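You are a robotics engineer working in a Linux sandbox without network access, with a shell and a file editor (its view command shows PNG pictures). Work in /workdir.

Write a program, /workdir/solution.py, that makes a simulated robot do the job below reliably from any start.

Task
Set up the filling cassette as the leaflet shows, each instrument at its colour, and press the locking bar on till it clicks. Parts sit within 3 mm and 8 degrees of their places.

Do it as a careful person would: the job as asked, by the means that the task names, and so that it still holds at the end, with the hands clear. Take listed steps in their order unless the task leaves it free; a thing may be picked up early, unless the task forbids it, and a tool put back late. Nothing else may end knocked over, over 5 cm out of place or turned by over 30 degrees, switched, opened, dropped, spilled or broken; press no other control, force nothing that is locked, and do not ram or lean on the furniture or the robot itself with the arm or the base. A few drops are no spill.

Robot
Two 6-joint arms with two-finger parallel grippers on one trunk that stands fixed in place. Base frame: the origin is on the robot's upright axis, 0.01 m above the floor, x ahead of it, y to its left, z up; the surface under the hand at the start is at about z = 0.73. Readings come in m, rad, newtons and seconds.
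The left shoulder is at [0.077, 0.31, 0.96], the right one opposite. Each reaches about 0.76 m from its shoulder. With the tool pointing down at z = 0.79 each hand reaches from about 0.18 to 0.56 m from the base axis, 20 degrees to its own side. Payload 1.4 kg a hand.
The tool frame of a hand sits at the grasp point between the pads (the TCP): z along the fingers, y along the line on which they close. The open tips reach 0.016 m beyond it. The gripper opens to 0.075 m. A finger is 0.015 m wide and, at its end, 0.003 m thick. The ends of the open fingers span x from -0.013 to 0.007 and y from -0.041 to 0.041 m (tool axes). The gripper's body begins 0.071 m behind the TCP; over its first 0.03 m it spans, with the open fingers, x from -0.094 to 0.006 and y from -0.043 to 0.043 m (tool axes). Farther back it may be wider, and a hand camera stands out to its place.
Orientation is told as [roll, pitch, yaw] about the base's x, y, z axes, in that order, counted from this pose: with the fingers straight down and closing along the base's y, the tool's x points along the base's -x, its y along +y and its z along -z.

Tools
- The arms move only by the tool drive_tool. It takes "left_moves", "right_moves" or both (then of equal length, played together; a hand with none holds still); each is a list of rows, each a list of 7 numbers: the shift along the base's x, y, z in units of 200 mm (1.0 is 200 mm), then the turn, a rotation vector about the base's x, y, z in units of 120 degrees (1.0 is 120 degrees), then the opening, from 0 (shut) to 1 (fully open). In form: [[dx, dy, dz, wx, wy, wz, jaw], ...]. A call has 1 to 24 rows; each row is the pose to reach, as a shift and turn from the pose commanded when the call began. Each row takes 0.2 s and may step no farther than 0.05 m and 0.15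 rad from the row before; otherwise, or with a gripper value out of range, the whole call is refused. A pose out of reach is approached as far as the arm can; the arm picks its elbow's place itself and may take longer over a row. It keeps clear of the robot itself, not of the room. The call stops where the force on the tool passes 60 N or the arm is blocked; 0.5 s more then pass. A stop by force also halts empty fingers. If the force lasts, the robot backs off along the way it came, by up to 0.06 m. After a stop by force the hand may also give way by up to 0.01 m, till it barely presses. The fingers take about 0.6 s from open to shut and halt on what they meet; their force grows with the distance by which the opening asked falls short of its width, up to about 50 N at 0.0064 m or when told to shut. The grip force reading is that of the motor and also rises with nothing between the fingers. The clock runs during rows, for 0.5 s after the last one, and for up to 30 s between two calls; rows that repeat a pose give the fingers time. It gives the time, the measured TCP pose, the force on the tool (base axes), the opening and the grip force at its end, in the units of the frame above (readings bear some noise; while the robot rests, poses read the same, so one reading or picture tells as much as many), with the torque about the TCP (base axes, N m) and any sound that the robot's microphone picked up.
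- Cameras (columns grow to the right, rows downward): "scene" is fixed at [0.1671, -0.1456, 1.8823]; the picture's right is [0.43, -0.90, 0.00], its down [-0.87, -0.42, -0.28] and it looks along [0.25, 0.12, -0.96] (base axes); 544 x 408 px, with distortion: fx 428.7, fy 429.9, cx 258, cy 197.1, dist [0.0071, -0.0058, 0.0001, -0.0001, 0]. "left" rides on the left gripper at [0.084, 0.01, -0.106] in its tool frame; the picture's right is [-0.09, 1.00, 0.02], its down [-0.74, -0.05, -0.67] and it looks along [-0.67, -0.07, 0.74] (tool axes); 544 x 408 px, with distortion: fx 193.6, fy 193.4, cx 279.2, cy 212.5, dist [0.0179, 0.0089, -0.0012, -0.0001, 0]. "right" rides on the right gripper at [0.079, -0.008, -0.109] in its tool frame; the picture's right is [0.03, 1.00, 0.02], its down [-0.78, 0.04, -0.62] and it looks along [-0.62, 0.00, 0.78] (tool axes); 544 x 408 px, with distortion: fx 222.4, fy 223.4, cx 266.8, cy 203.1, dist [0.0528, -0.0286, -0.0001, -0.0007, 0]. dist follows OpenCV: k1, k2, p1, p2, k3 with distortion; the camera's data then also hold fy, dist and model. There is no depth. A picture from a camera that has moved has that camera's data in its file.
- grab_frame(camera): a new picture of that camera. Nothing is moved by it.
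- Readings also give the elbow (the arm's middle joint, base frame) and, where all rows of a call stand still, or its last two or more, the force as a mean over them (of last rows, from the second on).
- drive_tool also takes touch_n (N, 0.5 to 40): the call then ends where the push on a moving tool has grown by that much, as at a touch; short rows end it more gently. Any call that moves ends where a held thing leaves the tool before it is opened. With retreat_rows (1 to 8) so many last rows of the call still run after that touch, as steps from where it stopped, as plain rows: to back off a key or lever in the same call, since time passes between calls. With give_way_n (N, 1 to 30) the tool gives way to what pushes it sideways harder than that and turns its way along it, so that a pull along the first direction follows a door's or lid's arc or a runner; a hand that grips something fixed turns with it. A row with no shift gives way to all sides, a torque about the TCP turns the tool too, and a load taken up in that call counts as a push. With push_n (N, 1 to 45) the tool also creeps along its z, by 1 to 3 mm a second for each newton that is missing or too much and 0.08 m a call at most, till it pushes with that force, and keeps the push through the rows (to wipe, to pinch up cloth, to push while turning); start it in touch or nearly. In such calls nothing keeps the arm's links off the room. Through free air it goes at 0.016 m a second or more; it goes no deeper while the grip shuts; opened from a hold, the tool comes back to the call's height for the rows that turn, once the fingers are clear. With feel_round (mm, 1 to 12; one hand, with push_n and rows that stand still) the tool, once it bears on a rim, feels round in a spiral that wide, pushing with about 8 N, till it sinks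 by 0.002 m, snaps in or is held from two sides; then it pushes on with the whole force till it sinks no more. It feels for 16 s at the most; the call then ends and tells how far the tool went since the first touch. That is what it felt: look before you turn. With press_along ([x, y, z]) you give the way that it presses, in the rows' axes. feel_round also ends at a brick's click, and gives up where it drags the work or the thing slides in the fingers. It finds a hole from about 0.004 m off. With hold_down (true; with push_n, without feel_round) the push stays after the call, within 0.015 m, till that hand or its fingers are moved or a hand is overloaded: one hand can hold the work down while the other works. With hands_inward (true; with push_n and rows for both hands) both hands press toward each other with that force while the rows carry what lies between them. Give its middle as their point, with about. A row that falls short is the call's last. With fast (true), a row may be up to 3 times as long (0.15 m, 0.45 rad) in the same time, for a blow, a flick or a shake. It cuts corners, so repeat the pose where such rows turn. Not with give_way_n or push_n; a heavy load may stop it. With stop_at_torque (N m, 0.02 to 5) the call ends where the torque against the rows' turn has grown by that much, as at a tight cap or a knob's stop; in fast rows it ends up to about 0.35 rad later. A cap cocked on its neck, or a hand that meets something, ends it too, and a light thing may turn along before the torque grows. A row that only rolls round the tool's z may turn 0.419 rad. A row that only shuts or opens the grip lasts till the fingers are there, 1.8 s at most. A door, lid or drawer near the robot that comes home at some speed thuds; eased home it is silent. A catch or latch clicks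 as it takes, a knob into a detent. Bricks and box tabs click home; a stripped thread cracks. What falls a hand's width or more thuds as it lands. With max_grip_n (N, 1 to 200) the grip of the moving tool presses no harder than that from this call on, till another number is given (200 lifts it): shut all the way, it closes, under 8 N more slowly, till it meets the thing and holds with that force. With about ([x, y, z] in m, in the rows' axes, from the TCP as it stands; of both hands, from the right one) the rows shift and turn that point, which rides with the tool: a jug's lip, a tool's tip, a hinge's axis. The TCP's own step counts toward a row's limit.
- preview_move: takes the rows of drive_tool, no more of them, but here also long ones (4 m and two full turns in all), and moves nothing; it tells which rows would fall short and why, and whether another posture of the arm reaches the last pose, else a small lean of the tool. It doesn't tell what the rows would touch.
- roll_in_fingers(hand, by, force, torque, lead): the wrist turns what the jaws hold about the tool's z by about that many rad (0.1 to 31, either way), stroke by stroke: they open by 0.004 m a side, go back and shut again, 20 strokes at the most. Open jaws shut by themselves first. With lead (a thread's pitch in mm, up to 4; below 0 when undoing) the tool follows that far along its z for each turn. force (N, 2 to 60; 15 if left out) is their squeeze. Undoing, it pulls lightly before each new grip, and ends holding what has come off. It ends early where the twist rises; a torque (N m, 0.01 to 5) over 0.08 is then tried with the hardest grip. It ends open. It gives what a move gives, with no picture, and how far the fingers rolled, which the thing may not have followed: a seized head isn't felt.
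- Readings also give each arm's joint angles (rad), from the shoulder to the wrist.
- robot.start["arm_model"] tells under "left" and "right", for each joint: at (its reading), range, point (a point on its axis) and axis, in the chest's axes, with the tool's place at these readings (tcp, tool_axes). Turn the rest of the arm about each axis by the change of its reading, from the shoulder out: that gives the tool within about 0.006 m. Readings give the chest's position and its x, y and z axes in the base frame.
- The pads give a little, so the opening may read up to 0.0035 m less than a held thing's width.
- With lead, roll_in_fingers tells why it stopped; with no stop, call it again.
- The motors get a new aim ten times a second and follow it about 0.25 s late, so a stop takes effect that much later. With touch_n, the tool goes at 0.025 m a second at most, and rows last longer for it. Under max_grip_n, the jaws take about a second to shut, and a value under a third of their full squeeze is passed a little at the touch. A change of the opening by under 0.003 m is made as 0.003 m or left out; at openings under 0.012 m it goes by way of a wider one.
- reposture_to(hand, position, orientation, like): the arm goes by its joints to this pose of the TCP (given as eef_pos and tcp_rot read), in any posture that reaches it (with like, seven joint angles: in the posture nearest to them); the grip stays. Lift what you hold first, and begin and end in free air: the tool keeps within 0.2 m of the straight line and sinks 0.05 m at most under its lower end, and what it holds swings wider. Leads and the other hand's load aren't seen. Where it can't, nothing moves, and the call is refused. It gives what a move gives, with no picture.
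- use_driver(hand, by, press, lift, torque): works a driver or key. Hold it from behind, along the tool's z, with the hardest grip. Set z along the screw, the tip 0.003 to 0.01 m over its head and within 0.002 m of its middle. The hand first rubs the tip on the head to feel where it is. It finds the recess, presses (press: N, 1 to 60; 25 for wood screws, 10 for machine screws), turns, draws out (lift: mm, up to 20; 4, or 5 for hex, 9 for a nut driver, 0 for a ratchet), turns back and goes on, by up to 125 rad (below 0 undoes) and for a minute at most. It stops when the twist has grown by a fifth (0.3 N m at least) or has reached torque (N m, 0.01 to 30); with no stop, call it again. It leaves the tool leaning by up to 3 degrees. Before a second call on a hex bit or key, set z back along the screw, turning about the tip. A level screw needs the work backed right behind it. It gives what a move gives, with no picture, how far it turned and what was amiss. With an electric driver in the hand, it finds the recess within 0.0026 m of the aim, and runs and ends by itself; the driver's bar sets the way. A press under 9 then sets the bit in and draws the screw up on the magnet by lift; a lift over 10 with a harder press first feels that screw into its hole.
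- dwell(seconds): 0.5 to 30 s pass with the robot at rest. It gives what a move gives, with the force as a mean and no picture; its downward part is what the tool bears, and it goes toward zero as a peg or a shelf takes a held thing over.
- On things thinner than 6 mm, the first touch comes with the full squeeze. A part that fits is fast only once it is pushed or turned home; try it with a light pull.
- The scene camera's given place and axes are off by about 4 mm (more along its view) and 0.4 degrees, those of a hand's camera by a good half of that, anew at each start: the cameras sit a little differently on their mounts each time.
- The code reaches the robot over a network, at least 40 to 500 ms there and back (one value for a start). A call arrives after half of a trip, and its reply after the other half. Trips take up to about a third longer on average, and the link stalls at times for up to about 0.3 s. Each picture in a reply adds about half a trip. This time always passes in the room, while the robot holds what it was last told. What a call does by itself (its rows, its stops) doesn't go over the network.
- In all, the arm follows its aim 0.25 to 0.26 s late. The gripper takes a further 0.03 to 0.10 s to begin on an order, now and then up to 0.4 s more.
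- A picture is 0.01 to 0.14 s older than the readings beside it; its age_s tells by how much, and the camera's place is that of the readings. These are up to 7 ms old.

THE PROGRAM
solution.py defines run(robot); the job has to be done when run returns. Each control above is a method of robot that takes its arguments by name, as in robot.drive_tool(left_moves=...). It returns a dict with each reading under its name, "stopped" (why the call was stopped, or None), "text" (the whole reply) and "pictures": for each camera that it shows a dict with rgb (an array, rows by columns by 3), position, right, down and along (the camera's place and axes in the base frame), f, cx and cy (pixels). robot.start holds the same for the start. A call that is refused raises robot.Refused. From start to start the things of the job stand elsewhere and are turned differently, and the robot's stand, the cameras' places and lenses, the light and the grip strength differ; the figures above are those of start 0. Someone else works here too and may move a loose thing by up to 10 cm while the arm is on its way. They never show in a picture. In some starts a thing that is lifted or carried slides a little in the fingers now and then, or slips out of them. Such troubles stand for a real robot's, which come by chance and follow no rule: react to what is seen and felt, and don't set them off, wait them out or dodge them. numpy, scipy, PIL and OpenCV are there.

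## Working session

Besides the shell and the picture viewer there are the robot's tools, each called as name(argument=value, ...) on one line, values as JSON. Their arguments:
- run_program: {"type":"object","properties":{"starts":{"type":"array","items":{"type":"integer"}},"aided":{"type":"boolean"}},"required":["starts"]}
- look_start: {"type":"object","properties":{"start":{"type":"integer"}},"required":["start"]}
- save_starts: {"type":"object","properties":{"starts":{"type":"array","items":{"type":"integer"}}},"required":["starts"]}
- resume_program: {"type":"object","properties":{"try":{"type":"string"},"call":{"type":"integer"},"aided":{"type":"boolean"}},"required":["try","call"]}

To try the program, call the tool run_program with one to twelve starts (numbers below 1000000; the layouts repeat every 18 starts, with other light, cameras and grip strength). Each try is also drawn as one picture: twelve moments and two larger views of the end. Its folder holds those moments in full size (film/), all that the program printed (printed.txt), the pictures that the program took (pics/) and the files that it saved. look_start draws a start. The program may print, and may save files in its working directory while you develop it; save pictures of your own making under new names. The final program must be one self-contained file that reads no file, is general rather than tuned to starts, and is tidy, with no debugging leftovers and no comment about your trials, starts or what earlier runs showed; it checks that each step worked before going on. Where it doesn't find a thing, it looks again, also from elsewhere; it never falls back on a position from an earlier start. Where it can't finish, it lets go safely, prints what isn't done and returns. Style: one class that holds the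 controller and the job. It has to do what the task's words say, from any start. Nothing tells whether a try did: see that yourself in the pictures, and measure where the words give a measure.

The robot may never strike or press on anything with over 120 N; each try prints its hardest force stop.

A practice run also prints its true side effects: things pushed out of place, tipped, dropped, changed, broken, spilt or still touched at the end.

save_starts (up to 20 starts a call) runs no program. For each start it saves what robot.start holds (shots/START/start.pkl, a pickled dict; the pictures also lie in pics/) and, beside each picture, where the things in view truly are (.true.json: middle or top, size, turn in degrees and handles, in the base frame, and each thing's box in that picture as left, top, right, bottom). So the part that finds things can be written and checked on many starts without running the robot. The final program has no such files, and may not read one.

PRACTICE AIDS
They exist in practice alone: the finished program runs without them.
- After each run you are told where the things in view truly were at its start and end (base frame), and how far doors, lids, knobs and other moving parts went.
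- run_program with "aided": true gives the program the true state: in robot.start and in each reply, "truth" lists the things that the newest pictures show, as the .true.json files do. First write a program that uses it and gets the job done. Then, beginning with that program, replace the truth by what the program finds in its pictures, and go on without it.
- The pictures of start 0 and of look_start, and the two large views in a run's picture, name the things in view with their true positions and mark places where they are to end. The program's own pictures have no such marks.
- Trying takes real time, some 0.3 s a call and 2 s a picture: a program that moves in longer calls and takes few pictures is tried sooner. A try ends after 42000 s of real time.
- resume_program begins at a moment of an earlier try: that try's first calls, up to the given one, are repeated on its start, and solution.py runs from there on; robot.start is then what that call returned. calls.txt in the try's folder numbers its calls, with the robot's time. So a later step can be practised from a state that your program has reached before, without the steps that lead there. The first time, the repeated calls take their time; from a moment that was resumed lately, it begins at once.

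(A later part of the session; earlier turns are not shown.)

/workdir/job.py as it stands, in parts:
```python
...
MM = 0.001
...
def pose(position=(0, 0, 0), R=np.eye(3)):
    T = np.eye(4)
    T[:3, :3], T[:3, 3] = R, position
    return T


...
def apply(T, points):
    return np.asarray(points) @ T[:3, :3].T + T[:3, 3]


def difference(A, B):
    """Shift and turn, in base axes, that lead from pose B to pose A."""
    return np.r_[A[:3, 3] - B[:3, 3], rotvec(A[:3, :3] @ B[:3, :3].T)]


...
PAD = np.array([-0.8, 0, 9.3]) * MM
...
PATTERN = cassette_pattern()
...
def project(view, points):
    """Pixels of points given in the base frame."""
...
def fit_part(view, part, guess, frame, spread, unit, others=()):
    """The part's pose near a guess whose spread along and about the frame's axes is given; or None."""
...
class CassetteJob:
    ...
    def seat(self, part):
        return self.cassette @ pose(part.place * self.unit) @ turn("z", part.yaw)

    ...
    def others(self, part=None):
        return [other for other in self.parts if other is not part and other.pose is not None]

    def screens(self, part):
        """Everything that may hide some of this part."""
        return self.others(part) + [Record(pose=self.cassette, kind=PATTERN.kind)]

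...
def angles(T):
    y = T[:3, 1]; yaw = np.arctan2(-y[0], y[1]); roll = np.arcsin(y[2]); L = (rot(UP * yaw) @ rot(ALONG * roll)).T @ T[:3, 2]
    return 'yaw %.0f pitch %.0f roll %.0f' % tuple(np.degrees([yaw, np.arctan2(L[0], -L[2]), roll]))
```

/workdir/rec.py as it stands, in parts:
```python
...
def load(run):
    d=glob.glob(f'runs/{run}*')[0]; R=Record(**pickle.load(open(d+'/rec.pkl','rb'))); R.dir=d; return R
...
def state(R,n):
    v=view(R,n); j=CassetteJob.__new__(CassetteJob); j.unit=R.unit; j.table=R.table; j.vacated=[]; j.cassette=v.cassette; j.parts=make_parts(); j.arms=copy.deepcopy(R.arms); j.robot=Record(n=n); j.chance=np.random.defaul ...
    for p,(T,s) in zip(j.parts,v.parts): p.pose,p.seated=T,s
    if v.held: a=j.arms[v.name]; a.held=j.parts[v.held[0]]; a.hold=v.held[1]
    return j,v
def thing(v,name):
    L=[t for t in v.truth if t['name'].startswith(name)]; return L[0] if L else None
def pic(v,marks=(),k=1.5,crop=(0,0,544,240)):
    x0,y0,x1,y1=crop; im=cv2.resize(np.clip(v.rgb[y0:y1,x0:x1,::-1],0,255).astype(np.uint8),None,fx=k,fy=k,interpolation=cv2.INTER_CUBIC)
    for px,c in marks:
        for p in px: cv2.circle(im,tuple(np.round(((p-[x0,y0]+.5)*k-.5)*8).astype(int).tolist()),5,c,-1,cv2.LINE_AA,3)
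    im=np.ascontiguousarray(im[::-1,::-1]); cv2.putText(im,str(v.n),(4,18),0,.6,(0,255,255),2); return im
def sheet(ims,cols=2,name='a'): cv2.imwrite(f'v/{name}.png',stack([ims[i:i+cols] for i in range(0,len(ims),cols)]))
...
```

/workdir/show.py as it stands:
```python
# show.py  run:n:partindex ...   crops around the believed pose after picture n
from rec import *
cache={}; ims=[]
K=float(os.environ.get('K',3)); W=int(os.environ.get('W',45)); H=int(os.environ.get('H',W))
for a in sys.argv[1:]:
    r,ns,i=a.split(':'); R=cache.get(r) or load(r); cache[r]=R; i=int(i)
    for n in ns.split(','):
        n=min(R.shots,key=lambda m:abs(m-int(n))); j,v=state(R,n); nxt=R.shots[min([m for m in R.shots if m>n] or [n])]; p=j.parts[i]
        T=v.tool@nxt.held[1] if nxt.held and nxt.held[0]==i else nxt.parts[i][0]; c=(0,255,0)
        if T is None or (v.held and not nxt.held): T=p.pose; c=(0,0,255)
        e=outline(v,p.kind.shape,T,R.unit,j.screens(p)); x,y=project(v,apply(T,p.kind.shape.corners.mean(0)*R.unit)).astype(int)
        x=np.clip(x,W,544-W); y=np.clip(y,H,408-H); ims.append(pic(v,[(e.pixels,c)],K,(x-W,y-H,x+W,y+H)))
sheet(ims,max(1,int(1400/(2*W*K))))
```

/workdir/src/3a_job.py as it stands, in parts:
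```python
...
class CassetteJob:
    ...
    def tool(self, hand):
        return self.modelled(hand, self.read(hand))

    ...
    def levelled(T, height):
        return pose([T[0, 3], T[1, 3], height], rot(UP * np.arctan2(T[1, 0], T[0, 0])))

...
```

View /workdir/v/b.png

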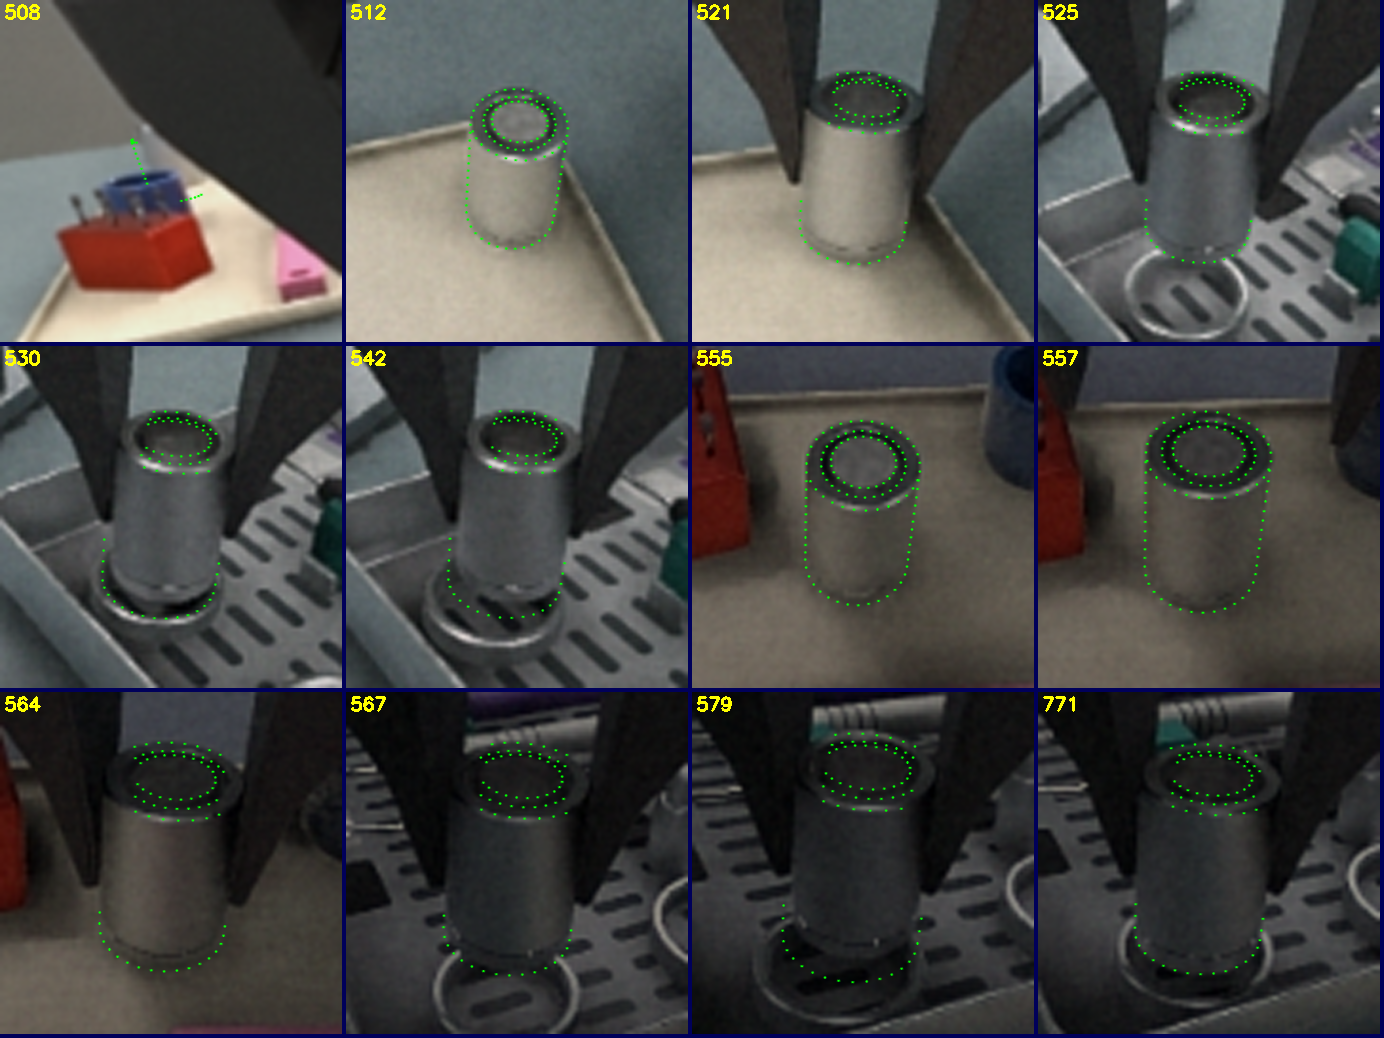

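View /workdir/v/a.png

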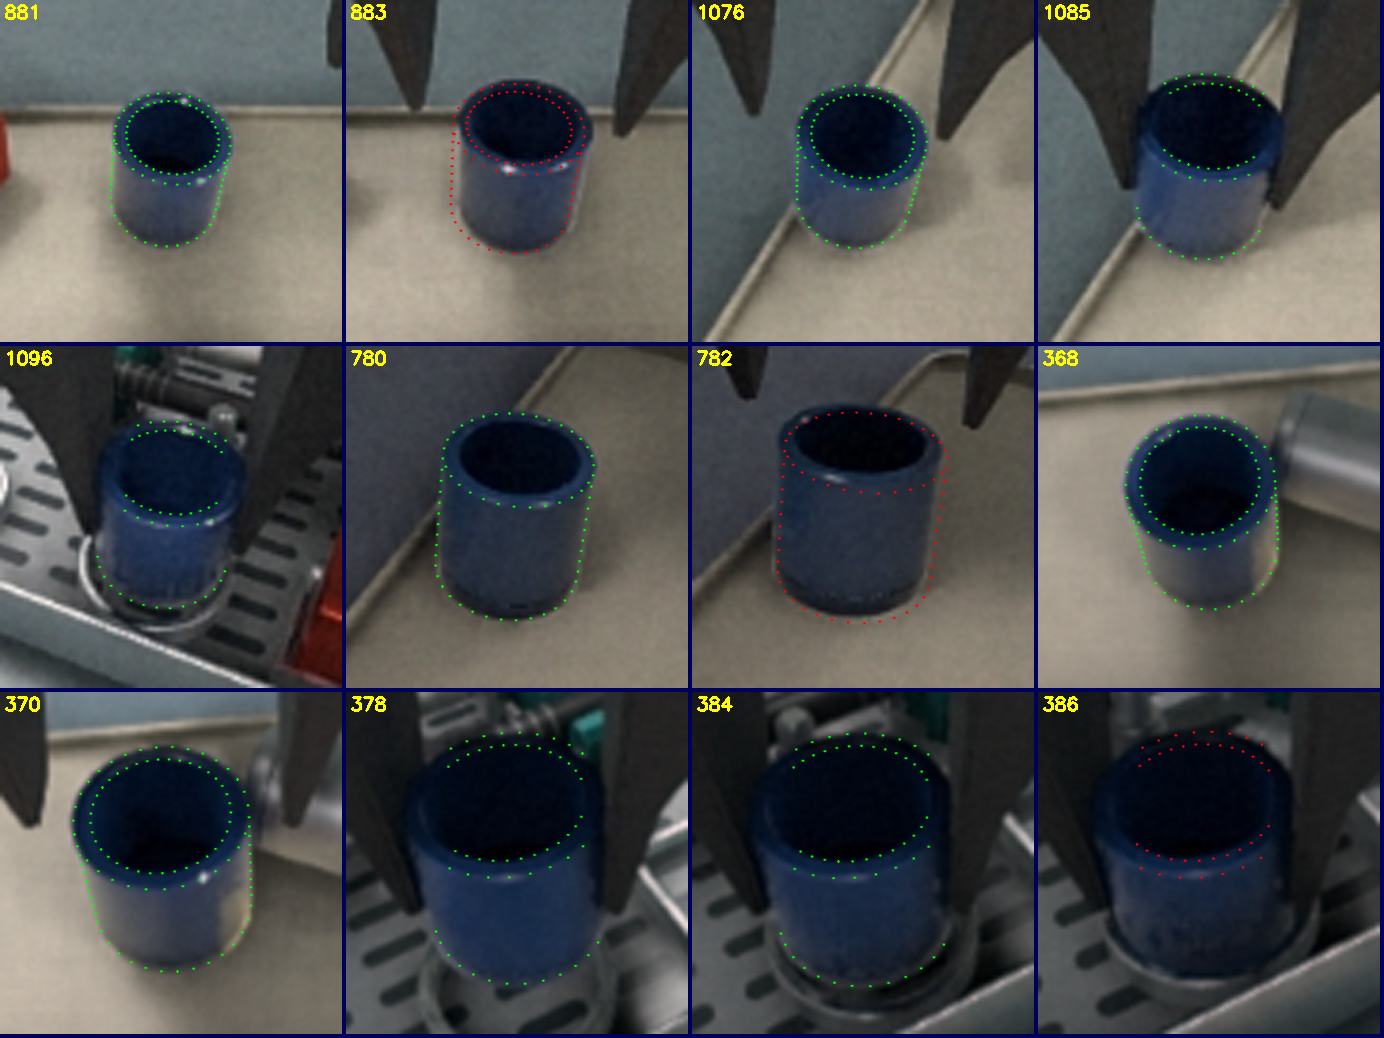

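```bash
cd /workdir && cat > slip.py <<'E'
# truth of the held part in the tool frame, per hold
from rec import *
NAMES=['silicone rail']*2+['red mirror','orange','yellow','green','blue','purple','white','black','pellet','liner cup','red bur','locking']
def true_of(v,i,near):
    L=[t for t in v.truth if t['name'].startswith(NAMES[i])]
    return min(L,key=lambda t:norm(np.array(t['centre'])-near)) if L else None
if __name__=='__main__':
  for d in sorted(glob.glob('runs/'+sys.argv[1]+'*')):
    R=load(d[5:]); print('==',d); seq=[]; out=[]
    for n in sorted(R.shots)+[None]:
        v=R.shots.get(n)
        if v is not None and v.held:
            t=true_of(v,v.held[0],v.tool[:3,3])
            if t: seq.append((n,v.held[0],apply(inv(v.tool),t['centre'])*1e3,t['tilt']))
        elif seq:
            m=max(k for k in R.shots if k<seq[0][0]); w=R.shots[m]; t=true_of(w,seq[0][1],w.tool[:3,3])
            if t:
                p0=apply(inv(w.tool),t['centre'])*1e3; P=np.array([s[2] for s in seq])-p0; k=norm(P,axis=1).argmax()
                if norm(P[k])>float(os.environ.get('T',2.5)): print(m,NAMES[seq[0][1]][:6],'first',P[0],'max@',seq[k][0],P[k],'tilt',t['tilt'],[s[3] for s in seq][:8])
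            seq=[]
E
python3 slip.py 011
```

```text
== runs/011_start10
50 silico first [ -0.6 -10.8  -0.8] max@ 89 [  0.3 -11.9  -0.7] tilt 0 [1, 0, 0, 0, 0, 0, 1, 1]
114 silico first [-1.7 -9.  -0.8] max@ 120 [ -0.8 -10.2  -0.7] tilt 0 [1, 1, 1, 1]
142 red mi first [ 7.  -7.8 -2.5] max@ 149 [ 7.  -8.4 -2.6] tilt 6 [5, 6, 5]
193 orange first [ 4.7 -7.2 -0.9] max@ 197 [ 4.7 -7.2 -0.9] tilt 6 [6, 6, 6]
290 yellow first [-7.4 -8.2  1.5] max@ 298 [-7.8 -7.7  2.1] tilt 4 [3, 3, 3, 3]
322 yellow first [-8.1 -5.7  1. ] max@ 327 [-7.4 -6.7  0.2] tilt 15 [16, 16, 16]
347 yellow first [-7.4 -6.4  1.5] max@ 350 [-7.4 -6.4  1.5] tilt 15 [15, 15, 15]
369 green first [ 4.3 -6.4 -4.3] max@ 382 [ 4.9 -7.6 -3.4] tilt 15 [15, 15, 15, 15, 15, 15, 15, 16]
414 blue first [-9.7 -7.5  3.3] max@ 424 [-12.9  -7.5   4.1] tilt 7 [8, 7, 7, 7, 7, 7]
447 purple first [-8.1 -8.3  1.8] max@ 456 [-11.1  -8.7   2.1] tilt 15 [14, 15, 15, 15]
472 white first [ 4.7 -6.6 -1. ] max@ 476 [ 4.7 -6.6 -1. ] tilt 5 [4, 5, 5, 4]
496 black first [ 4.8 -7.  -1.6] max@ 503 [ 6.5 -6.8 -2.3] tilt 4 [4, 4, 4]
521 pellet first [-0.9 -8.  -0.8] max@ 664 [ -3.8 -10.5  -3.5] tilt 0 [1, 1, 2, 3, 2, 3, 3, 2]
722 pellet first [-0.2 -8.7 -1.4] max@ 768 [ -2.  -11.8  -1.6] tilt 0 [0, 2, 1, 1, 2, 1, 2, 2]
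934 liner  first [ 5.6 -3.9 -2.7] max@ 946 [ 6.5 -5.9  0.3] tilt 0 [1, 3, 28]
1001 red bu first [12.6  6.8 -3.7] max@ 1010 [12.6  7.1 -3.1] tilt 0 [1, 1, 1, 1]
1085 liner  first [-9.4 -3.9 -0.7] max@ 1104 [-11.5  -4.9   0.3] tilt 12 [2, 2, 2, 2, 2]
1151 lockin first [-1.4 -8.9 -1.4] max@ 1166 [-3.  -9.1 -4.1] tilt 0 [0, 0, 0, 0, 0]
== runs/011_start5
57 silico first [ 9.   2.4 -1.1] max@ 60 [ 9.   2.4 -1.1] tilt 0 [0, 0, 1, 1, 0]
94 silico first [8.4 0.8 0.6] max@ 97 [8.4 0.8 0.6] tilt 0 [1, 0, 0]
119 red mi first [0.4 0.2 1.4] max@ 132 [-1.8  2.5  2.3] tilt 3 [2, 2, 2, 3, 3, 3]
148 orange first [-0.8  1.2  1.6] max@ 154 [-0.8  2.2  2. ] tilt 8 [8, 8, 8]
192 green first [-2.5  0.7  1.5] max@ 199 [-2.8  0.3  1.1] tilt 8 [9, 9, 9]
214 blue first [-0.7 -0.8  2.4] max@ 221 [-1.8 -0.3  2.2] tilt 11 [11, 10, 10]
235 purple first [-1.  -0.9  2.2] max@ 250 [-2.8  0.8  2.7] tilt 5 [6, 6, 6, 6, 6, 6]
263 white first [-1.4  1.1  2.9] max@ 276 [-3.   2.8  2.6] tilt 8 [9, 9, 9, 9]
291 black first [0.4 0.1 3.6] max@ 294 [0.4 0.1 3.6] tilt 10 [10, 10, 10, 10, 10]
375 liner  first [ 3.5 -7.5  0.8] max@ 386 [ 2.7 -8.2  0.5] tilt 0 [0, 1, 1]
401 red bu first [ -3.9 -17.8  -1.5] max@ 444 [ -3.6 -18.9  -1.4] tilt 0 [66, 68, 69, 69, 68, 69, 69, 69]
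459 red bu first [ -7.5 -13.9   2. ] max@ 504 [-10.7 -13.7   4.5] tilt 90 [90, 93, 93, 93, 93, 93, 93, 93]
571 red bu first [ -8.8 -14.1   1.3] max@ 612 [-12.  -14.    3.2] tilt 90 [91, 93, 94, 94, 94, 94, 94, 95]
666 red bu first [ -6.8 -14.4   1.5] max@ 693 [ -9.1 -14.2   1.2] tilt 90 [91, 96, 96, 96, 96, 96, 97]
== runs/011_start9
52 silico first [ 0.6 -1.5  0.4] max@ 62 [ 1.  -2.5  0.6] tilt 0 [0, 0, 0]
202 green first [0.5 0.2 0.2] max@ 222 [-1.4  3.2  0.3] tilt 7 [6, 6, 7, 6, 6, 6, 6, 6]
351 white first [-0.7  2.2 -0.7] max@ 364 [-2.7  4.  -0.2] tilt 21 [22, 22, 22, 22, 22, 22]
386 black first [6.  1.8 6.4] max@ 389 [6.  1.8 6.4] tilt 6 [22, 18]
438 black first [1.  0.3 1.6] max@ 445 [0.5 2.5 3.6] tilt 38 [41, 43]
465 black first [ 0.8 -0.1  1.1] max@ 471 [0.7 2.3 3.2] tilt 14 [19, 23]
491 black first [1.8 0.1 2.2] max@ 497 [0.5 2.8 3.6] tilt 13 [14, 18]
541 black first [ 1.9  1.5 -0.6] max@ 546 [ 2.3  2.1 -0.3] tilt 15 [16, 16, 16]
564 pellet first [ 3.7 -6.9 -0.3] max@ 657 [ -5.2 -10.   -8.1] tilt 0 [0, 2, 6, 6, 6, 3, 2, 2]
754 pellet first [ 4.3 -6.5 -0.4] max@ 757 [ 4.3 -6.5 -0.4] tilt 0 [1, 1, 1, 1]
848 red bu first [ 2.3 10.4  0.9] max@ 874 [ 0.6 10.7  1. ] tilt 0 [1, 3, 2, 2, 3, 2, 2]
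916 liner  first [ 2.6 -6.6  0. ] max@ 919 [ 2.6 -6.6  0. ] tilt 0 [1]
1064 lockin first [ 0.5 -0.3 -0.1] max@ 1079 [ -6.5   3.4 -12.7] tilt 0 [0, 0, 0, 0, 0, 0, 0]
```

```bash
cd /workdir && grep -n -A22 "^PLAN 373" runs/011_start9/log.txt | cut -c1-200; python3 -c "
from rec import *
R=load('011_start9')
for n in sorted(R.shots):
    if 372<n<447:
        t=thing(R.shots[n],'black'); print(n,t and (t['centre'],t['yaw'],t['tilt'],t['foot_top_z']), R.shots[n].gap)
"; K=2.5 W=130 H=60 python3 show.py 011_start9:377,386,389,392,400,406,442,445:9
```

```text
570:PLAN 373 black instrument right yaw 3 pitch 30 roll 11 > yaw -5 pitch 30 roll 11 cost 5.2 [-19.4  -1.    5.1] 
571-    fit 378 black instrument [-4.3 -0.2  1.7 -0.1  1.6  5.2] sh 1.00 e 0.66 t 0.30 f 0.72 
572-    fit 380 black instrument [ 1.4  1.7  1.5  0.1 -2.2 -1.3] sh 1.00 e 0.67 t 0.17 f 0.65 
573-   at grasp [-0.2 -0.1 -0.1  1.6  2.6  0.2]
574-   gap -1.1 34.1
575-    fit 386 black instrument [-0.6  0.1 -0.9 -0.1 -2.7 -3. ] sh 0.44 e 0.53 t 0.25 f 0.57 
576-    fit 389 black instrument [-0.9 -0.6  3.9  1.7 16.9  0.9] sh 0.44 e 0.54 t 0.10 f 0.41 
577-    fit 389 black instrument [-0.1 -0.   0.1  0.   0.  -0.6] sh 0.45 e 0.54 t 0.10 f 0.41 NO
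578-    cassette [ 1.7  0.6 -0.1  0.5 -4.3 -1.1]
579-   error 389 [-2.2 -2.7 29.   1.  23.7 -2.1]
580-    fit 392 black instrument [-0.   0.1 -0.1 -1.4 -3.9 10.7] sh 0.45 e 0.35 t 0.01 f 0.22 NO
581-    fit 392 black instrument [-2.3  0.9 -5.5  1.3 22.6  3.6] sh 0.49 e 0.59 t 0.09 f 0.27 NO
582-    fit 392 black instrument [-3.6  0.9 -5.2  2.1 31.7  6. ] sh 0.51 e 0.55 t 0.09 f 0.27 NO
583-SETBACK 392 the black instrument is not seen in the fingers
584-  STOPPED 395 stopped in row 3 (right hand): the force on the tool changed by as much as was asked; the commanded pose now lies on the row's line, as far along as the tool got
585-   clear [ 1.2  1.7 -2.2 10.8 -8.4  0.4]
586-PLAN 398 black instrument left yaw 3 pitch 30 roll -23 > yaw -5 pitch 30 roll -22 cost 5.4 [-12.6   1.8   4.3] 
587-    fit 402 black instrument [ 0.3  1.3 -9.1 -0.5  9.  -0. ] sh 1.00 e 0.40 t 0.23 f 0.69 
588-    fit 402 black instrument [ 0.3  1.3 -9.1 -0.5  9.  -0. ] sh 1.00 e 0.40 t 0.23 f 0.69 
589-    fit 402 black instrument [-0.1  1.3 -8.9 -0.8 16.2 -1.7] sh 1.00 e 0.43 t 0.23 f 0.69 
590-PLAN 402 black instrument left yaw 3 pitch 30 roll -22 > yaw -5 pitch 30 roll -22 cost 5.5 [-12.6   1.8   4.3] 
591-    fit 404 black instrument [ 2.6 -2.2 -2.8  0.2 -3.3  1.5] sh 1.00 e 0.48 t 0.23 f 0.69 
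592-    fit 404 black instrument [ 2.6 -2.2 -2.7  0.2 -3.5  1.6] sh 1.00 e 0.47 t 0.24 f 0.69 
373 ([0.498, 0.153, 0.756], -87.0, 8, [0.751, 0.762]) 0.075
378 ([0.498, 0.153, 0.756], -87.0, 8, [0.751, 0.762]) 0.075
380 ([0.498, 0.153, 0.756], -87.0, 8, [0.751, 0.762]) 0.0322
386 ([0.498, 0.154, 0.756], -87.0, 6, [0.751, 0.762]) 0.0086
389 ([0.484, -0.197, 0.773], -89.0, 22, [0.748, 0.799]) 0.0079
392 ([0.488, -0.196, 0.759], -94.0, 18, [0.748, 0.769]) 0.0078
402 ([0.5, 0.154, 0.756], -87.0, 15, [0.75, 0.762]) 0.075
404 ([0.5, 0.154, 0.756], -87.0, 15, [0.75, 0.762]) 0.075
406 ([0.5, 0.154, 0.756], -87.0, 15, [0.75, 0.762]) 0.039
410 ([0.5, 0.154, 0.756], -87.0, 15, [0.75, 0.762]) 0.0746
412 ([0.5, 0.154, 0.756], -87.0, 15, [0.75, 0.762]) 0.0426
416 ([0.5, 0.154, 0.756], -87.0, 15, [0.75, 0.762]) 0.075
418 ([0.5, 0.154, 0.756], -87.0, 15, [0.75, 0.762]) 0.051
429 ([0.501, 0.153, 0.756], -87.0, 15, [0.75, 0.762]) 0.0746
431 ([0.501, 0.153, 0.756], -87.0, 15, [0.75, 0.762]) 0.0506
438 ([0.501, 0.153, 0.756], -87.0, 38, [0.75, 0.763]) 0.0085
441 ([0.49, -0.193, 0.786], -101.0, 41, [0.762, 0.811]) 0.0085
445 ([0.488, -0.19, 0.779], -103.0, 43, [0.748, 0.811]) 0.0085
```

View /workdir/v/a.png

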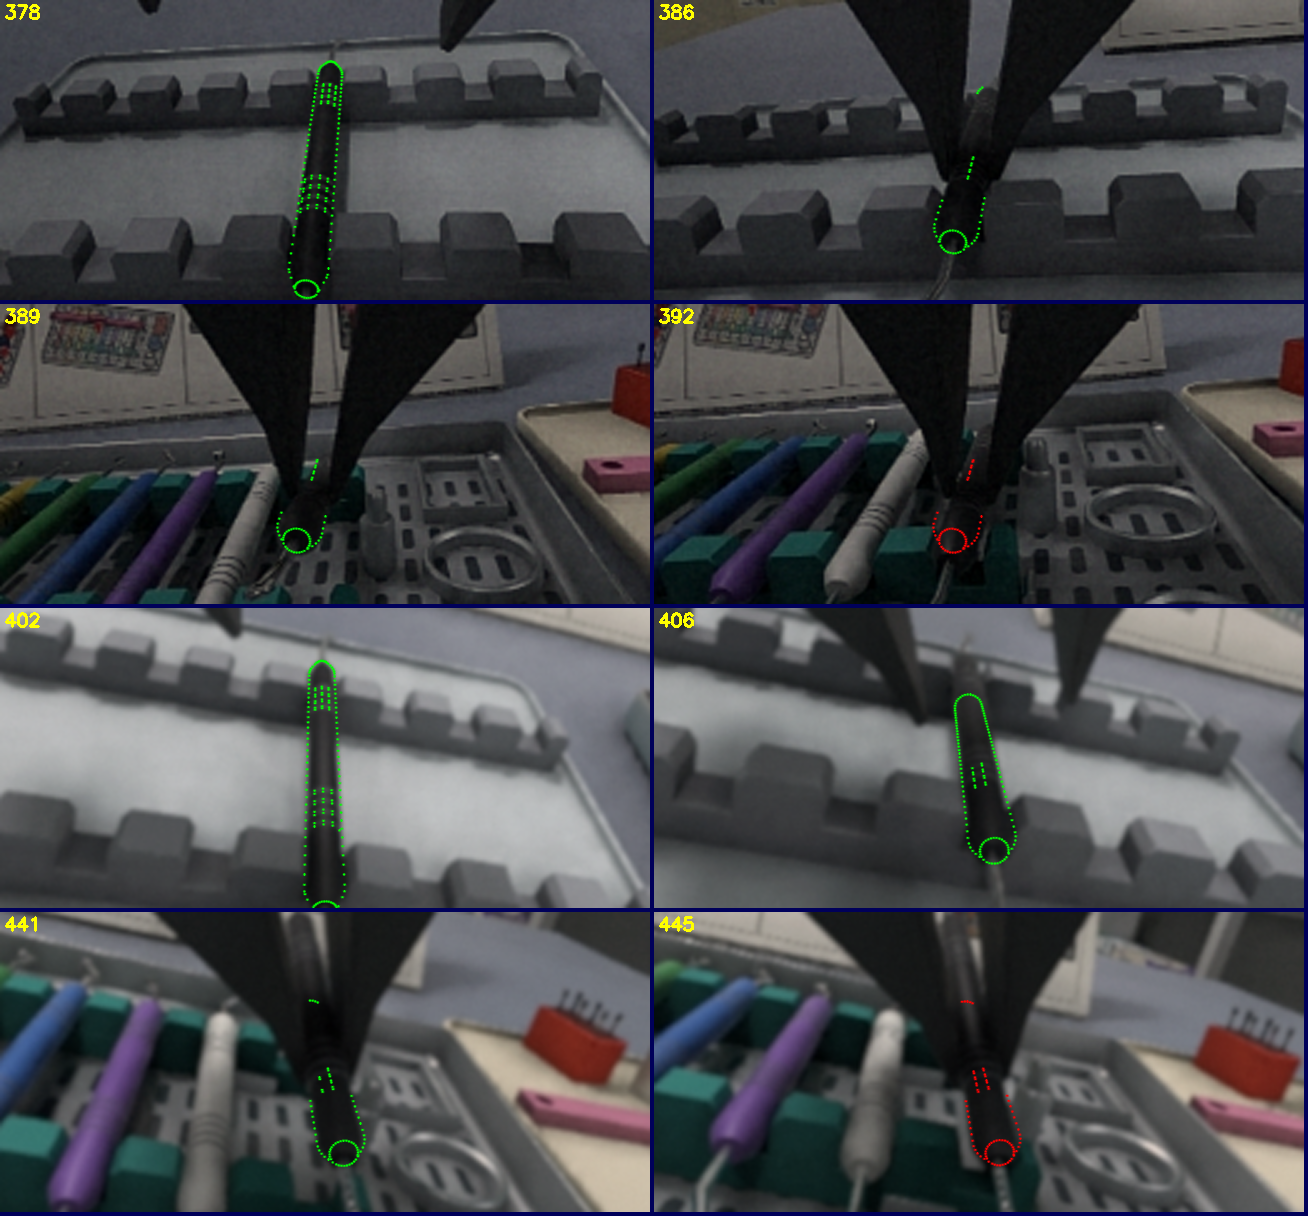

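```bash
cd /workdir && cat > slip.py <<'E'
# truth of the held part in the tool frame, per hold (frame offset taken from the cassette)
from rec import *
NAMES=['silicone rail']*2+['red mirror','orange','yellow','green','blue','purple','white','black','pellet','liner cup','red bur','locking']
def true_of(v,i,near):
    L=[t for t in v.truth if t['name'].startswith(NAMES[i])]
    return min(L,key=lambda t:norm(np.array(t['centre'])-near)) if L else None
if __name__=='__main__':
  for d in sorted(glob.glob('runs/'+sys.argv[1]+'*')):
    R=load(d[5:]); print('==',d); ns=sorted(R.shots)
    for m,n in zip(ns,ns[1:]):
        w,v=R.shots[m],R.shots[n]
        if v.held and not w.held:
            i=v.held[0]; a,b=true_of(w,i,w.tool[:3,3]),true_of(v,i,v.tool[:3,3])
            if a and b:
                h=lambda t:(t['foot_top_z'][1]-t['foot_top_z'][0])*1e3
                dz=((b['centre'][2]-v.tool[2,3])-(a['centre'][2]-w.tool[2,3]))*1e3
                if len(sys.argv)>2 or abs(h(b)-h(a))>3.5 or abs(dz)>3.5: print(m,NAMES[i][:6],v.name[0],angles(w.tool),'pad',apply(inv(v.held[1]),PAD)*1e3,'gap %.1f %.1f'%(w.gap*1e3,v.gap*1e3),'h %.0f>%.0f dz %.1f'%(h(a),h(b),dz))
E
python3 slip.py 011 v | grep -v "pellet\|liner\|red bu"
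```

```text
== runs/011_start10
50 silico r yaw -7 pitch 6 roll -0 pad [ 0.1 -0.  17.6] gap 13.9 13.9 h 20>21 dz 0.8
114 silico r yaw -11 pitch 21 roll -0 pad [ 0.1 -1.5 18.1] gap 13.9 13.9 h 20>22 dz 1.2
142 red mi l yaw 3 pitch 10 roll 11 pad [-1.   0.7 -2.5] gap 8.8 8.8 h 13>12 dz -0.3
165 red mi r yaw 64 pitch 15 roll -11 pad [19.1 -0.4  1.5] gap 8.8 8.8 h 13>14 dz 0.4
193 orange l yaw 3 pitch 5 roll 11 pad [ 0.9  0.4 -1.4] gap 8.8 8.8 h 11>12 dz -1.0
216 orange r yaw 64 pitch 25 roll 0 pad [-0.1  0.   0.4] gap 8.8 8.8 h 13>15 dz 0.1
254 orange r yaw 64 pitch 25 roll 0 pad [0.6 0.1 0.4] gap 8.8 8.8 h 13>13 dz 1.0
290 yellow r yaw 2 pitch 35 roll 11 pad [-11.4  -0.5   2.5] gap 8.8 8.8 h 11>14 dz 1.0
322 yellow r yaw 3 pitch 35 roll 11 pad [-12.9  -0.3   1.4] gap 8.8 8.8 h 14>14 dz 2.6
347 yellow r yaw 3 pitch 35 roll 12 pad [ 0.9 -0.4  2.3] gap 8.8 8.8 h 14>15 dz 1.6
369 green l yaw 3 pitch 20 roll 23 pad [-0.1 -0.9  2.5] gap 8.8 8.8 h 13>12 dz -0.1
414 blue l yaw 3 pitch -0 roll -23 pad [ 0.  -1.3 -2.8] gap 8.8 8.8 h 11>12 dz -0.1
447 purple l yaw 2 pitch -0 roll -11 pad [ 1.4 -0.3 -1.4] gap 8.8 8.8 h 13>12 dz -0.2
472 white l yaw 2 pitch 5 roll 11 pad [ 1.2  0.1 -0.7] gap 8.8 8.8 h 11>11 dz -0.7
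496 black l yaw 3 pitch 25 roll 0 pad [-19.1  -0.1   1.2] gap 8.8 8.8 h 11>12 dz -0.7
1038 white r yaw 62 pitch 5 roll 0 pad [ 0.7 -0.1 -1.3] gap 8.8 8.8 h 12>15 dz -0.0
1151 lockin r yaw -4 pitch 15 roll -0 pad [ 0.  -0.6 17.9] gap 39.1 39.1 h 20>21 dz 1.7
== runs/011_start5
57 silico r yaw 10 pitch 15 roll -0 pad [ 0.  -0.5 19.1] gap 13.9 13.9 h 21>21 dz -1.3
94 silico r yaw 5 pitch 5 roll -0 pad [ 0.   1.4 17.6] gap 13.9 13.9 h 21>21 dz -1.3
119 red mi l yaw 1 pitch 20 roll 0 pad [-21.   -0.1   2.1] gap 9.5 9.2 h 11>12 dz -1.6
148 orange l yaw 0 pitch 5 roll 0 pad [ 0.4  0.  -1.6] gap 9.2 9.2 h 13>15 dz -1.6
169 yellow l yaw 1 pitch 5 roll 0 pad [0.2 0.  0.3] gap 9.2 9.2 h 15>16 dz -0.2
192 green l yaw 1 pitch 5 roll 0 pad [0.8 0.  3. ] gap 9.2 9.2 h 11>14 dz -1.3
214 blue l yaw 0 pitch 5 roll 0 pad [ 0.4 -0.1 -1.7] gap 9.2 9.2 h 13>14 dz -2.3
235 purple l yaw 0 pitch 5 roll 0 pad [ 0.   0.1 -0.9] gap 9.2 9.2 h 11>14 dz -2.2
263 white l yaw 0 pitch 10 roll 0 pad [ 0.6 -0.1 -0.5] gap 9.2 9.2 h 11>15 dz -2.7
291 black l yaw 0 pitch 20 roll 0 pad [-21.2  -0.1   1.7] gap 9.2 9.2 h 11>14 dz -3.9
761 red mi l yaw 2 pitch 20 roll -0 pad [-19.9  -0.1   5.5] gap 8.8 8.8 h 15>18 dz -0.1
== runs/011_start9
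52 silico r yaw -3 pitch 10 roll -0 pad [ 0.  -0.1 17.2] gap 13.3 13.3 h 20>20 dz -0.6
81 silico r yaw 1 pitch 5 roll -0 pad [ 0.  -0.6 17.6] gap 13.4 13.4 h 20>20 dz 0.3
111 red mi l yaw 3 pitch 21 roll 0 pad [-19.8   0.1   4.7] gap 8.6 8.6 h 12>16 dz -0.7
134 red mi l yaw -5 pitch 20 roll -0 pad [-18.9  -0.1   6.2] gap 8.3 8.3 h 14>15 dz 0.7
155 orange l yaw 3 pitch 25 roll 0 pad [0.1 0.2 4. ] gap 8.6 8.6 h 11>14 dz 0.2
179 yellow l yaw 3 pitch 30 roll -0 pad [-0.4  0.1  4.1] gap 8.6 8.6 h 11>14 dz -0.1
202 green l yaw 3 pitch 30 roll 0 pad [-19.6   0.1   5.6] gap 8.6 8.6 h 11>13 dz -0.8
245 green r yaw -6 pitch 5 roll 0 pad [-1.2  0.1 -2.5] gap 8.5 8.5 h 13>13 dz 1.6
275 blue l yaw 3 pitch 31 roll -12 pad [-0.2  1.3  5.6] gap 8.5 8.5 h 9>10 dz -0.7
300 blue r yaw -5 pitch 5 roll 0 pad [-0.   0.  -0.2] gap 8.6 8.6 h 12>13 dz -0.3
321 purple r yaw 3 pitch 31 roll -0 pad [-18.8  -0.1   5.4] gap 8.6 8.6 h 11>12 dz 0.5
351 white l yaw 3 pitch 30 roll -23 pad [0.6 1.9 4.5] gap 8.4 8.4 h 14>14 dz 0.0
386 black r yaw 3 pitch 30 roll 11 pad [-18.8  -1.2   6.2] gap 8.6 7.9 h 11>51 dz -8.4
438 black l yaw 4 pitch 15 roll -22 pad [-13.2   1.5   3.3] gap 8.5 8.5 h 13>49 dz 3.8
465 black l yaw 4 pitch 15 roll -22 pad [-14.    1.3   3. ] gap 8.6 8.6 h 12>44 dz 3.8
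491 black l yaw 4 pitch 20 roll -22 pad [-13.2   2.4   5.3] gap 8.7 8.7 h 12>38 dz 2.3
516 black l yaw 2 pitch 6 roll -0 pad [-0.1  0.3  0.4] gap 8.8 8.8 h 12>39 dz -0.3
541 black r yaw 3 pitch 30 roll 0 pad [-19.1   0.    0.8] gap 8.4 8.3 h 12>14 dz -0.6
1064 lockin r yaw -4 pitch 10 roll -0 pad [ 0.  -0.1 17. ] gap 37.9 37.9 h 20>20 dz 0.0
```

```bash
cd /workdir && cat > moved.py <<'E'
# things whose true place changed while they were not held
from slip import *
for d in sorted(glob.glob('runs/'+sys.argv[1]+'*')):
    R=load(d[5:]); last={}; out=[]; touched={}
    for n in sorted(R.shots):
        v=R.shots[n]
        if v.held: touched[NAMES[v.held[0]]]=n
        names=[t['name'] for t in v.truth]
        for t in v.truth:
            k=t['name']; c=np.array(t['centre']); old=last.setdefault(k,[])
            if old:
                m,p,tl=min(old[-12:] if k.startswith('sil') else old[-1:],key=lambda o:norm(o[1]-c))
                if norm(p-c)>float(os.environ.get('T',.006)) and not any(k.startswith(a) and b>=m for a,b in touched.items()) and not (k.startswith('sil') and (len(old)<3 or touched.get('silicone rail',-99)>n-15)):
                    out.append(f"{k[:10]} {m}-{n} {((c-p)*1e3).round().astype(int)} t{t['tilt']}")
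            old.append((n,c,t['tilt']))
    print(d[5:],'; '.join(out))
E
python3 moved.py 011
```

```text
011_start10 red bur st 854-871 [ 2 -7  0] t0; liner cup 854-871 [ 2 -6  0] t0; pellet hol 854-871 [ 5 -2 -8] t90; locking ba 854-871 [ 3 -6  0] t0; cream fitt 854-871 [ 3 -7  0] t0; liner cup 980-992 [ 4 15  1] t12
011_start5 pellet hol 315-327 [-4  5  0] t0; pellet hol 331-344 [-1  7 -6] t90; cassette l 740-742 [-1  6  0] t0
011_start9 
```

```bash
cd /workdir && cat > e1.py <<'E'
# which hold predicts the place after release best
from slip import *
rows=[]
for d in sorted(glob.glob('runs/'+sys.argv[1]+'*')):
    R=load(d[5:]); ns=sorted(R.shots); S=[R.shots[n] for n in ns]
    for k in range(1,len(S)-3):
        if S[k].held and not S[k-1].held:
            i=S[k].held[0]; e=k
            while S[e+1].held: e+=1
            if i>9 and i!=13 or e+2>=len(S): continue
            j,v=state(R,ns[e+1]); p=j.parts[i]; cas_last=j.cassette; j.cassette=S[e+2].cassette; seat=j.seat(p)
            if norm(difference(p.pose,seat)[:3])>.008: continue
            tp,tc=true_of(S[e+1],i,seat[:3,3]),thing(S[e+1],'filling')
            if not tp or not tc: continue
            # true offset: cassette yaw from the belief
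            y=j.levelled(j.cassette,0)[:3,:3]; off=y.T@(np.array(tp['centre'])-tc['centre'])*1e3-p.place*R.unit*1e3
            f=fit_part(v,p,seat,seat,[.0015,.0015,.0002,.001,.001,.015],R.unit,j.screens(p))
            if f is None: continue
            j.cassette=cas_last; s2=j.seat(p); ax=0
            geo=inv(S[k-1].tool)@S[k-1].parts[i][0]; geo0=inv(S[k-1].tool)@S[k-2].parts[i][0]
            pr=[(inv(s2)@S[e].tool@h)[ax,3]*1e3 for h in (S[e].held[1],S[k].held[1],geo,geo0)]; a=(inv(seat)@f.pose)[ax,3]*1e3
            zs=[(inv(s2)@S[e].tool@h)[2,3]*1e3 for h in (S[e].held[1],S[k].held[1],geo,geo0)]
            print(d[-7:],ns[k],NAMES[i][:5],angles(S[e].tool)[-18:],'judged %.1f e%.2f'%(a,f.edge),'err chain,first,geo,hover',np.array(pr)-a,'z',np.array(zs)); 
            if i>1 and i<10 and f.edge>.45: rows.append(np.array(pr)-a)
print(np.mean(rows,0),np.std(rows,0))
E
python3 e1.py 011
```

```text
start10 53 silic  64 pitch 5 roll 0 judged 0.6 e0.70 err chain,first,geo,hover [ 0.4  0.4 -0.3 -0.3] z [2.2 2.3 2.7 2.6]
start10 118 silic 64 pitch 20 roll 0 judged 0.4 e0.68 err chain,first,geo,hover [ 0.4  0.5  0.1 -0.7] z [2.4 2.4 2.1 1.9]
start10 168 red m  pitch 15 roll -11 judged -1.2 e0.59 err chain,first,geo,hover [1.5 1.7 1.7 1.5] z [1.1 1.4 1.3 1.9]
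start10 219 orang 64 pitch 24 roll 0 judged 1.9 e0.63 err chain,first,geo,hover [-2.2 -1.3 -1.4 -0.6] z [1.2 1.6 1.8 1. ]
start10 257 orang 64 pitch 27 roll 0 judged 0.1 e0.60 err chain,first,geo,hover [-0.7 -1.4 -1.2 -1.4] z [1.7 2.  1.8 1.5]
start10 350 yello 4 pitch 35 roll 12 judged -0.4 e0.67 err chain,first,geo,hover [-0.2 -0.  -0.1 -0.4] z [ 0.   0.2  0.1 -0. ]
start10 373 green 6 pitch 21 roll 23 judged 0.4 e0.53 err chain,first,geo,hover [-0.9  0.3  0.1 -0.1] z [ 1.2  0.2 -0.5 -0.5]
start10 418 blue 4 pitch 0 roll -23 judged -0.4 e0.44 err chain,first,geo,hover [ 0.9  0.6  0.7 -0. ] z [1.8 1.1 0.2 1. ]
start10 450 purpl 4 pitch 0 roll -11 judged -0.5 e0.38 err chain,first,geo,hover [ 0.6  0.2 -0.2  0.1] z [ 1.1  0.4  0.4 -0.4]
start10 476 white 16 pitch 6 roll 11 judged 2.0 e0.77 err chain,first,geo,hover [-1.4 -0.9  0.4  0.3] z [ 1.8  1.2  1.  -0.9]
start10 499 black 16 pitch 25 roll 0 judged -1.2 e0.61 err chain,first,geo,hover [0.9 1.  1.2 0.2] z [0.8 1.  0.6 0.3]
start10 1041 white  62 pitch 4 roll 0 judged 0.4 e0.80 err chain,first,geo,hover [-1.1 -1.  -0.3 -0.7] z [-0.3 -0.3 -0.9 -0.6]
_start5 60 silic  3 pitch 15 roll 0 judged 0.0 e0.63 err chain,first,geo,hover [-0.7 -0.8 -0.1  0.3] z [3.4 3.4 3.9 3.6]
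_start5 97 silic w 2 pitch 5 roll 0 judged 0.5 e0.63 err chain,first,geo,hover [-1.2 -1.2 -1.1 -0.7] z [3.2 3.2 3.9 3.7]
_start5 122 red m  2 pitch 20 roll 0 judged 1.1 e0.55 err chain,first,geo,hover [-0.5 -0.7 -1.  -1.2] z [1.  0.7 0.9 1.6]
_start5 151 orang w 2 pitch 5 roll 0 judged 0.8 e0.66 err chain,first,geo,hover [-0.4  0.6  1.1  1.2] z [ 1.5  0.2 -0.8 -1.6]
_start5 172 yello w 3 pitch 5 roll 0 judged 1.5 e0.76 err chain,first,geo,hover [-1.   1.   0.4  0.4] z [ 1.6 -1.2 -2.8 -4. ]
_start5 195 green w 3 pitch 5 roll 0 judged 0.7 e0.48 err chain,first,geo,hover [-0.   0.6  1.1  1.3] z [ 1.8 -0.3 -1.6 -3. ]
_start5 217 blue w 2 pitch 5 roll 0 judged 0.8 e0.42 err chain,first,geo,hover [-0.5  0.3  0.6  0.3] z [ 1.9  0.1 -0.8 -0.4]
_start5 238 purpl  2 pitch 5 roll -0 judged 1.4 e0.41 err chain,first,geo,hover [-0.   1.   1.5  1.3] z [ 0.6 -1.3 -1.3 -1.7]
_start5 266 white  2 pitch 10 roll 0 judged 1.7 e0.79 err chain,first,geo,hover [-1.3 -0.2  0.6  1. ] z [ 1.8  1.  -0.1 -1.4]
_start5 294 black  2 pitch 18 roll 0 judged -0.5 e0.64 err chain,first,geo,hover [1.7 0.5 0.5 0.5] z [ 1.8  0.3  0.1 -0.3]
_start5 764 red m  2 pitch 19 roll 0 judged 0.5 e0.56 err chain,first,geo,hover [-0.4 -0.6 -0.5  0.3] z [1.7 1.2 1.  1.3]
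_start9 55 silic 5 pitch 10 roll -0 judged -0.3 e0.67 err chain,first,geo,hover [ 0.2  0.3 -0.4 -0.6] z [1.5 1.5 1.6 1.7]
_start9 84 silic  -5 pitch 5 roll 0 judged 0.2 e0.70 err chain,first,geo,hover [ 0.1  0.1 -0.8 -0.4] z [2.2 2.2 2.5 2.1]
_start9 114 red m -5 pitch 19 roll 0 judged -3.8 e0.42 err chain,first,geo,hover [3.4 3.  2.2 2.4] z [ 0.2  0.9 -0.4 -1.2]
_start9 137 red m -5 pitch 20 roll 0 judged -0.1 e0.38 err chain,first,geo,hover [-0.5 -0.7 -0.6 -0.5] z [0.  0.3 0.4 1.2]
_start9 158 orang -5 pitch 24 roll 0 judged -1.0 e0.45 err chain,first,geo,hover [1.4 1.8 1.4 1.5] z [ 0.3 -0.1 -1.2 -2. ]
_start9 182 yello 5 pitch 30 roll -0 judged -1.8 e0.47 err chain,first,geo,hover [1.2 2.3 1.7 1.3] z [ 0.4 -0.3 -1.1 -2.4]
_start9 205 green -5 pitch 29 roll 0 judged -0.1 e0.25 err chain,first,geo,hover [-0.7 -1.7 -2.  -2.6] z [ 0.3  0.5 -0.2 -1.5]
_start9 248 green  -5 pitch 4 roll 0 judged 1.1 e0.51 err chain,first,geo,hover [-0.2 -0.2 -1.3  0.3] z [ 1.1  0.2 -1.5 -2. ]
_start9 278 blue  pitch 30 roll -11 judged -2.7 e0.35 err chain,first,geo,hover [3.  3.1 2.6 3.5] z [ 2.   1.2  0.2 -0.5]
_start9 303 blue  -5 pitch 6 roll 0 judged -0.0 e0.47 err chain,first,geo,hover [-0.9 -0.7 -0.6 -0.4] z [0.9 0.8 0.3 0.9]
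_start9 324 purpl 5 pitch 31 roll -0 judged -1.6 e0.42 err chain,first,geo,hover [1.  3.  3.9 4. ] z [ 0.4 -0.   0.9 -1.5]
_start9 354 white  pitch 29 roll -22 judged -0.2 e0.40 err chain,first,geo,hover [ 0.1 -2.4 -2.4 -3. ] z [ 0.1 -1.2 -1.2 -1.7]
_start9 544 black -5 pitch 30 roll 1 judged -1.1 e0.67 err chain,first,geo,hover [1.6 2.4 2.2 2.3] z [ 1.   1.1 -0.1 -0.1]
[-0.2  0.2  0.2  0.3] [1.1 1.1 1.  0.9]
```

```bash
cd /workdir && cat > e2.py <<'E'
from rec import *
ims=[]
for r,ns in (('011_start10',(300,329)),('011_start9',(445,471,497,392))):
    R=load(r)
    for n in ns:
        j,v=state(R,n)
        for dx in (0,10,-10):
            fit=fit_part(v,PATTERN,j.cassette@pose([dx*R.unit,0,0]),v.tool,[.0025]*3+[.00625]*3,R.unit,j.others()); e=fit.edges; P=apply(inv(fit.pose),e.points)/R.unit; o=[]
            for axis in fit.pose[:3,:2].T:
                flow=project(v,e.points+MM*axis)-e.pixels; w=e.weights*((flow*e.normals).sum(1)/norm(flow,axis=1))**2; w*=(P[:,2]>1)|(abs(P[:,1])>70); o+=[w.sum(),w@e.match/w.sum()*100]
            print(n,dx,angles(v.tool),difference(fit.pose,j.cassette)*1e3,'e %.2f'%fit.edge,'n %.0f'%e.weights.sum(),np.array(o))
            if not dx: ims.append(pic(v,[(e.pixels[e.match>.4],(0,255,0)),(e.pixels[e.match<=.4],(0,0,255))],1.25,(0,0,544,260)))
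sheet(ims,2)
E
python3 e2.py
```

```text
300 0 yaw 64 pitch 36 roll 12 [-0.2 -0.3 -0.3  0.1  0.6  1. ] e 0.75 n 603 [ 13.4  54.5 109.4  64.6]
300 10 yaw 64 pitch 36 roll 12 [-9.2  4.1 -0.3  0.3  1.   1.1] e 0.72 n 569 [ 17.5  10.6 106.4  65.5]
300 -10 yaw 64 pitch 36 roll 12 [ 8.8 -4.6 -0.3 -0.   1.   0.9] e 0.68 n 636 [  6.2  15.9 107.4  66.5]
329 0 yaw 64 pitch 35 roll 12 [ 0.1 -0.1  0.2 -0.1 -0.5 -0.1] e 0.77 n 504 [10.4 52.3 70.3 58.8]
329 10 yaw 64 pitch 35 roll 12 [-8.9  4.3  0.2 -0.   0.1  0. ] e 0.74 n 473 [14.   4.6 69.  60.5]
329 -10 yaw 64 pitch 35 roll 12 [ 9.1 -4.4  0.2  0.1 -0.5 -0.3] e 0.68 n 543 [ 5.5  2.9 69.2 61.1]
445 0 yaw -5 pitch 35 roll -22 [-0.7 -1.1  1.7 -1.1 -2.  -0.5] e 0.59 n 889 [ 57.4  34.6 160.6  53.1]
445 10 yaw -5 pitch 35 roll -22 [ -1.6 -10.8   1.7  -1.2  -1.9  -0.7] e 0.51 n 932 [ 52.9   8.6 156.   44.5]
445 -10 yaw -5 pitch 35 roll -22 [ 0.2  8.6  1.8 -1.2 -2.5 -0.5] e 0.52 n 830 [ 62.1  12.  163.   43.3]
471 0 yaw -5 pitch 34 roll -22 [-1.1 -1.4  1.8 -1.  -2.8 -1.3] e 0.59 n 932 [ 68.8  36.9 164.3  54. ]
471 10 yaw -5 pitch 34 roll -22 [ -1.9 -11.1   1.8  -0.7  -2.9  -0.8] e 0.49 n 995 [ 65.5   9.7 163.4  43.2]
471 -10 yaw -5 pitch 34 roll -22 [-0.2  8.3  1.8 -1.  -3.1 -1. ] e 0.51 n 870 [ 72.5  14.7 166.4  43.8]
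497 0 yaw -5 pitch 38 roll -22 [-2.1 -1.8  1.1 -0.5 -1.3 -3.1] e 0.57 n 794 [ 43.9  29.6 141.6  43.9]
497 10 yaw -5 pitch 38 roll -22 [ -3.  -11.5   1.1  -0.7  -1.2  -3.2] e 0.51 n 843 [ 38.   10.4 139.5  42.5]
497 -10 yaw -5 pitch 38 roll -22 [-1.2  7.9  1.1 -0.7 -1.6 -3.1] e 0.51 n 740 [ 49.4  10.7 143.6  39.6]
392 0 yaw -5 pitch 31 roll 11 [-0.5  1.4  0.3 -0.5 -1.7  2.6] e 0.72 n 992 [ 97.1  59.1 203.3  58.9]
392 10 yaw -5 pitch 31 roll 11 [-1.3 -8.2  0.3 -0.2 -1.9  2.9] e 0.58 n 1064 [ 90.1  19.3 200.8  44. ]
392 -10 yaw -5 pitch 31 roll 11 [ 0.5 11.1  0.3 -0.2 -3.2  2.9] e 0.59 n 915 [104.4  18.  203.3  45.9]
```

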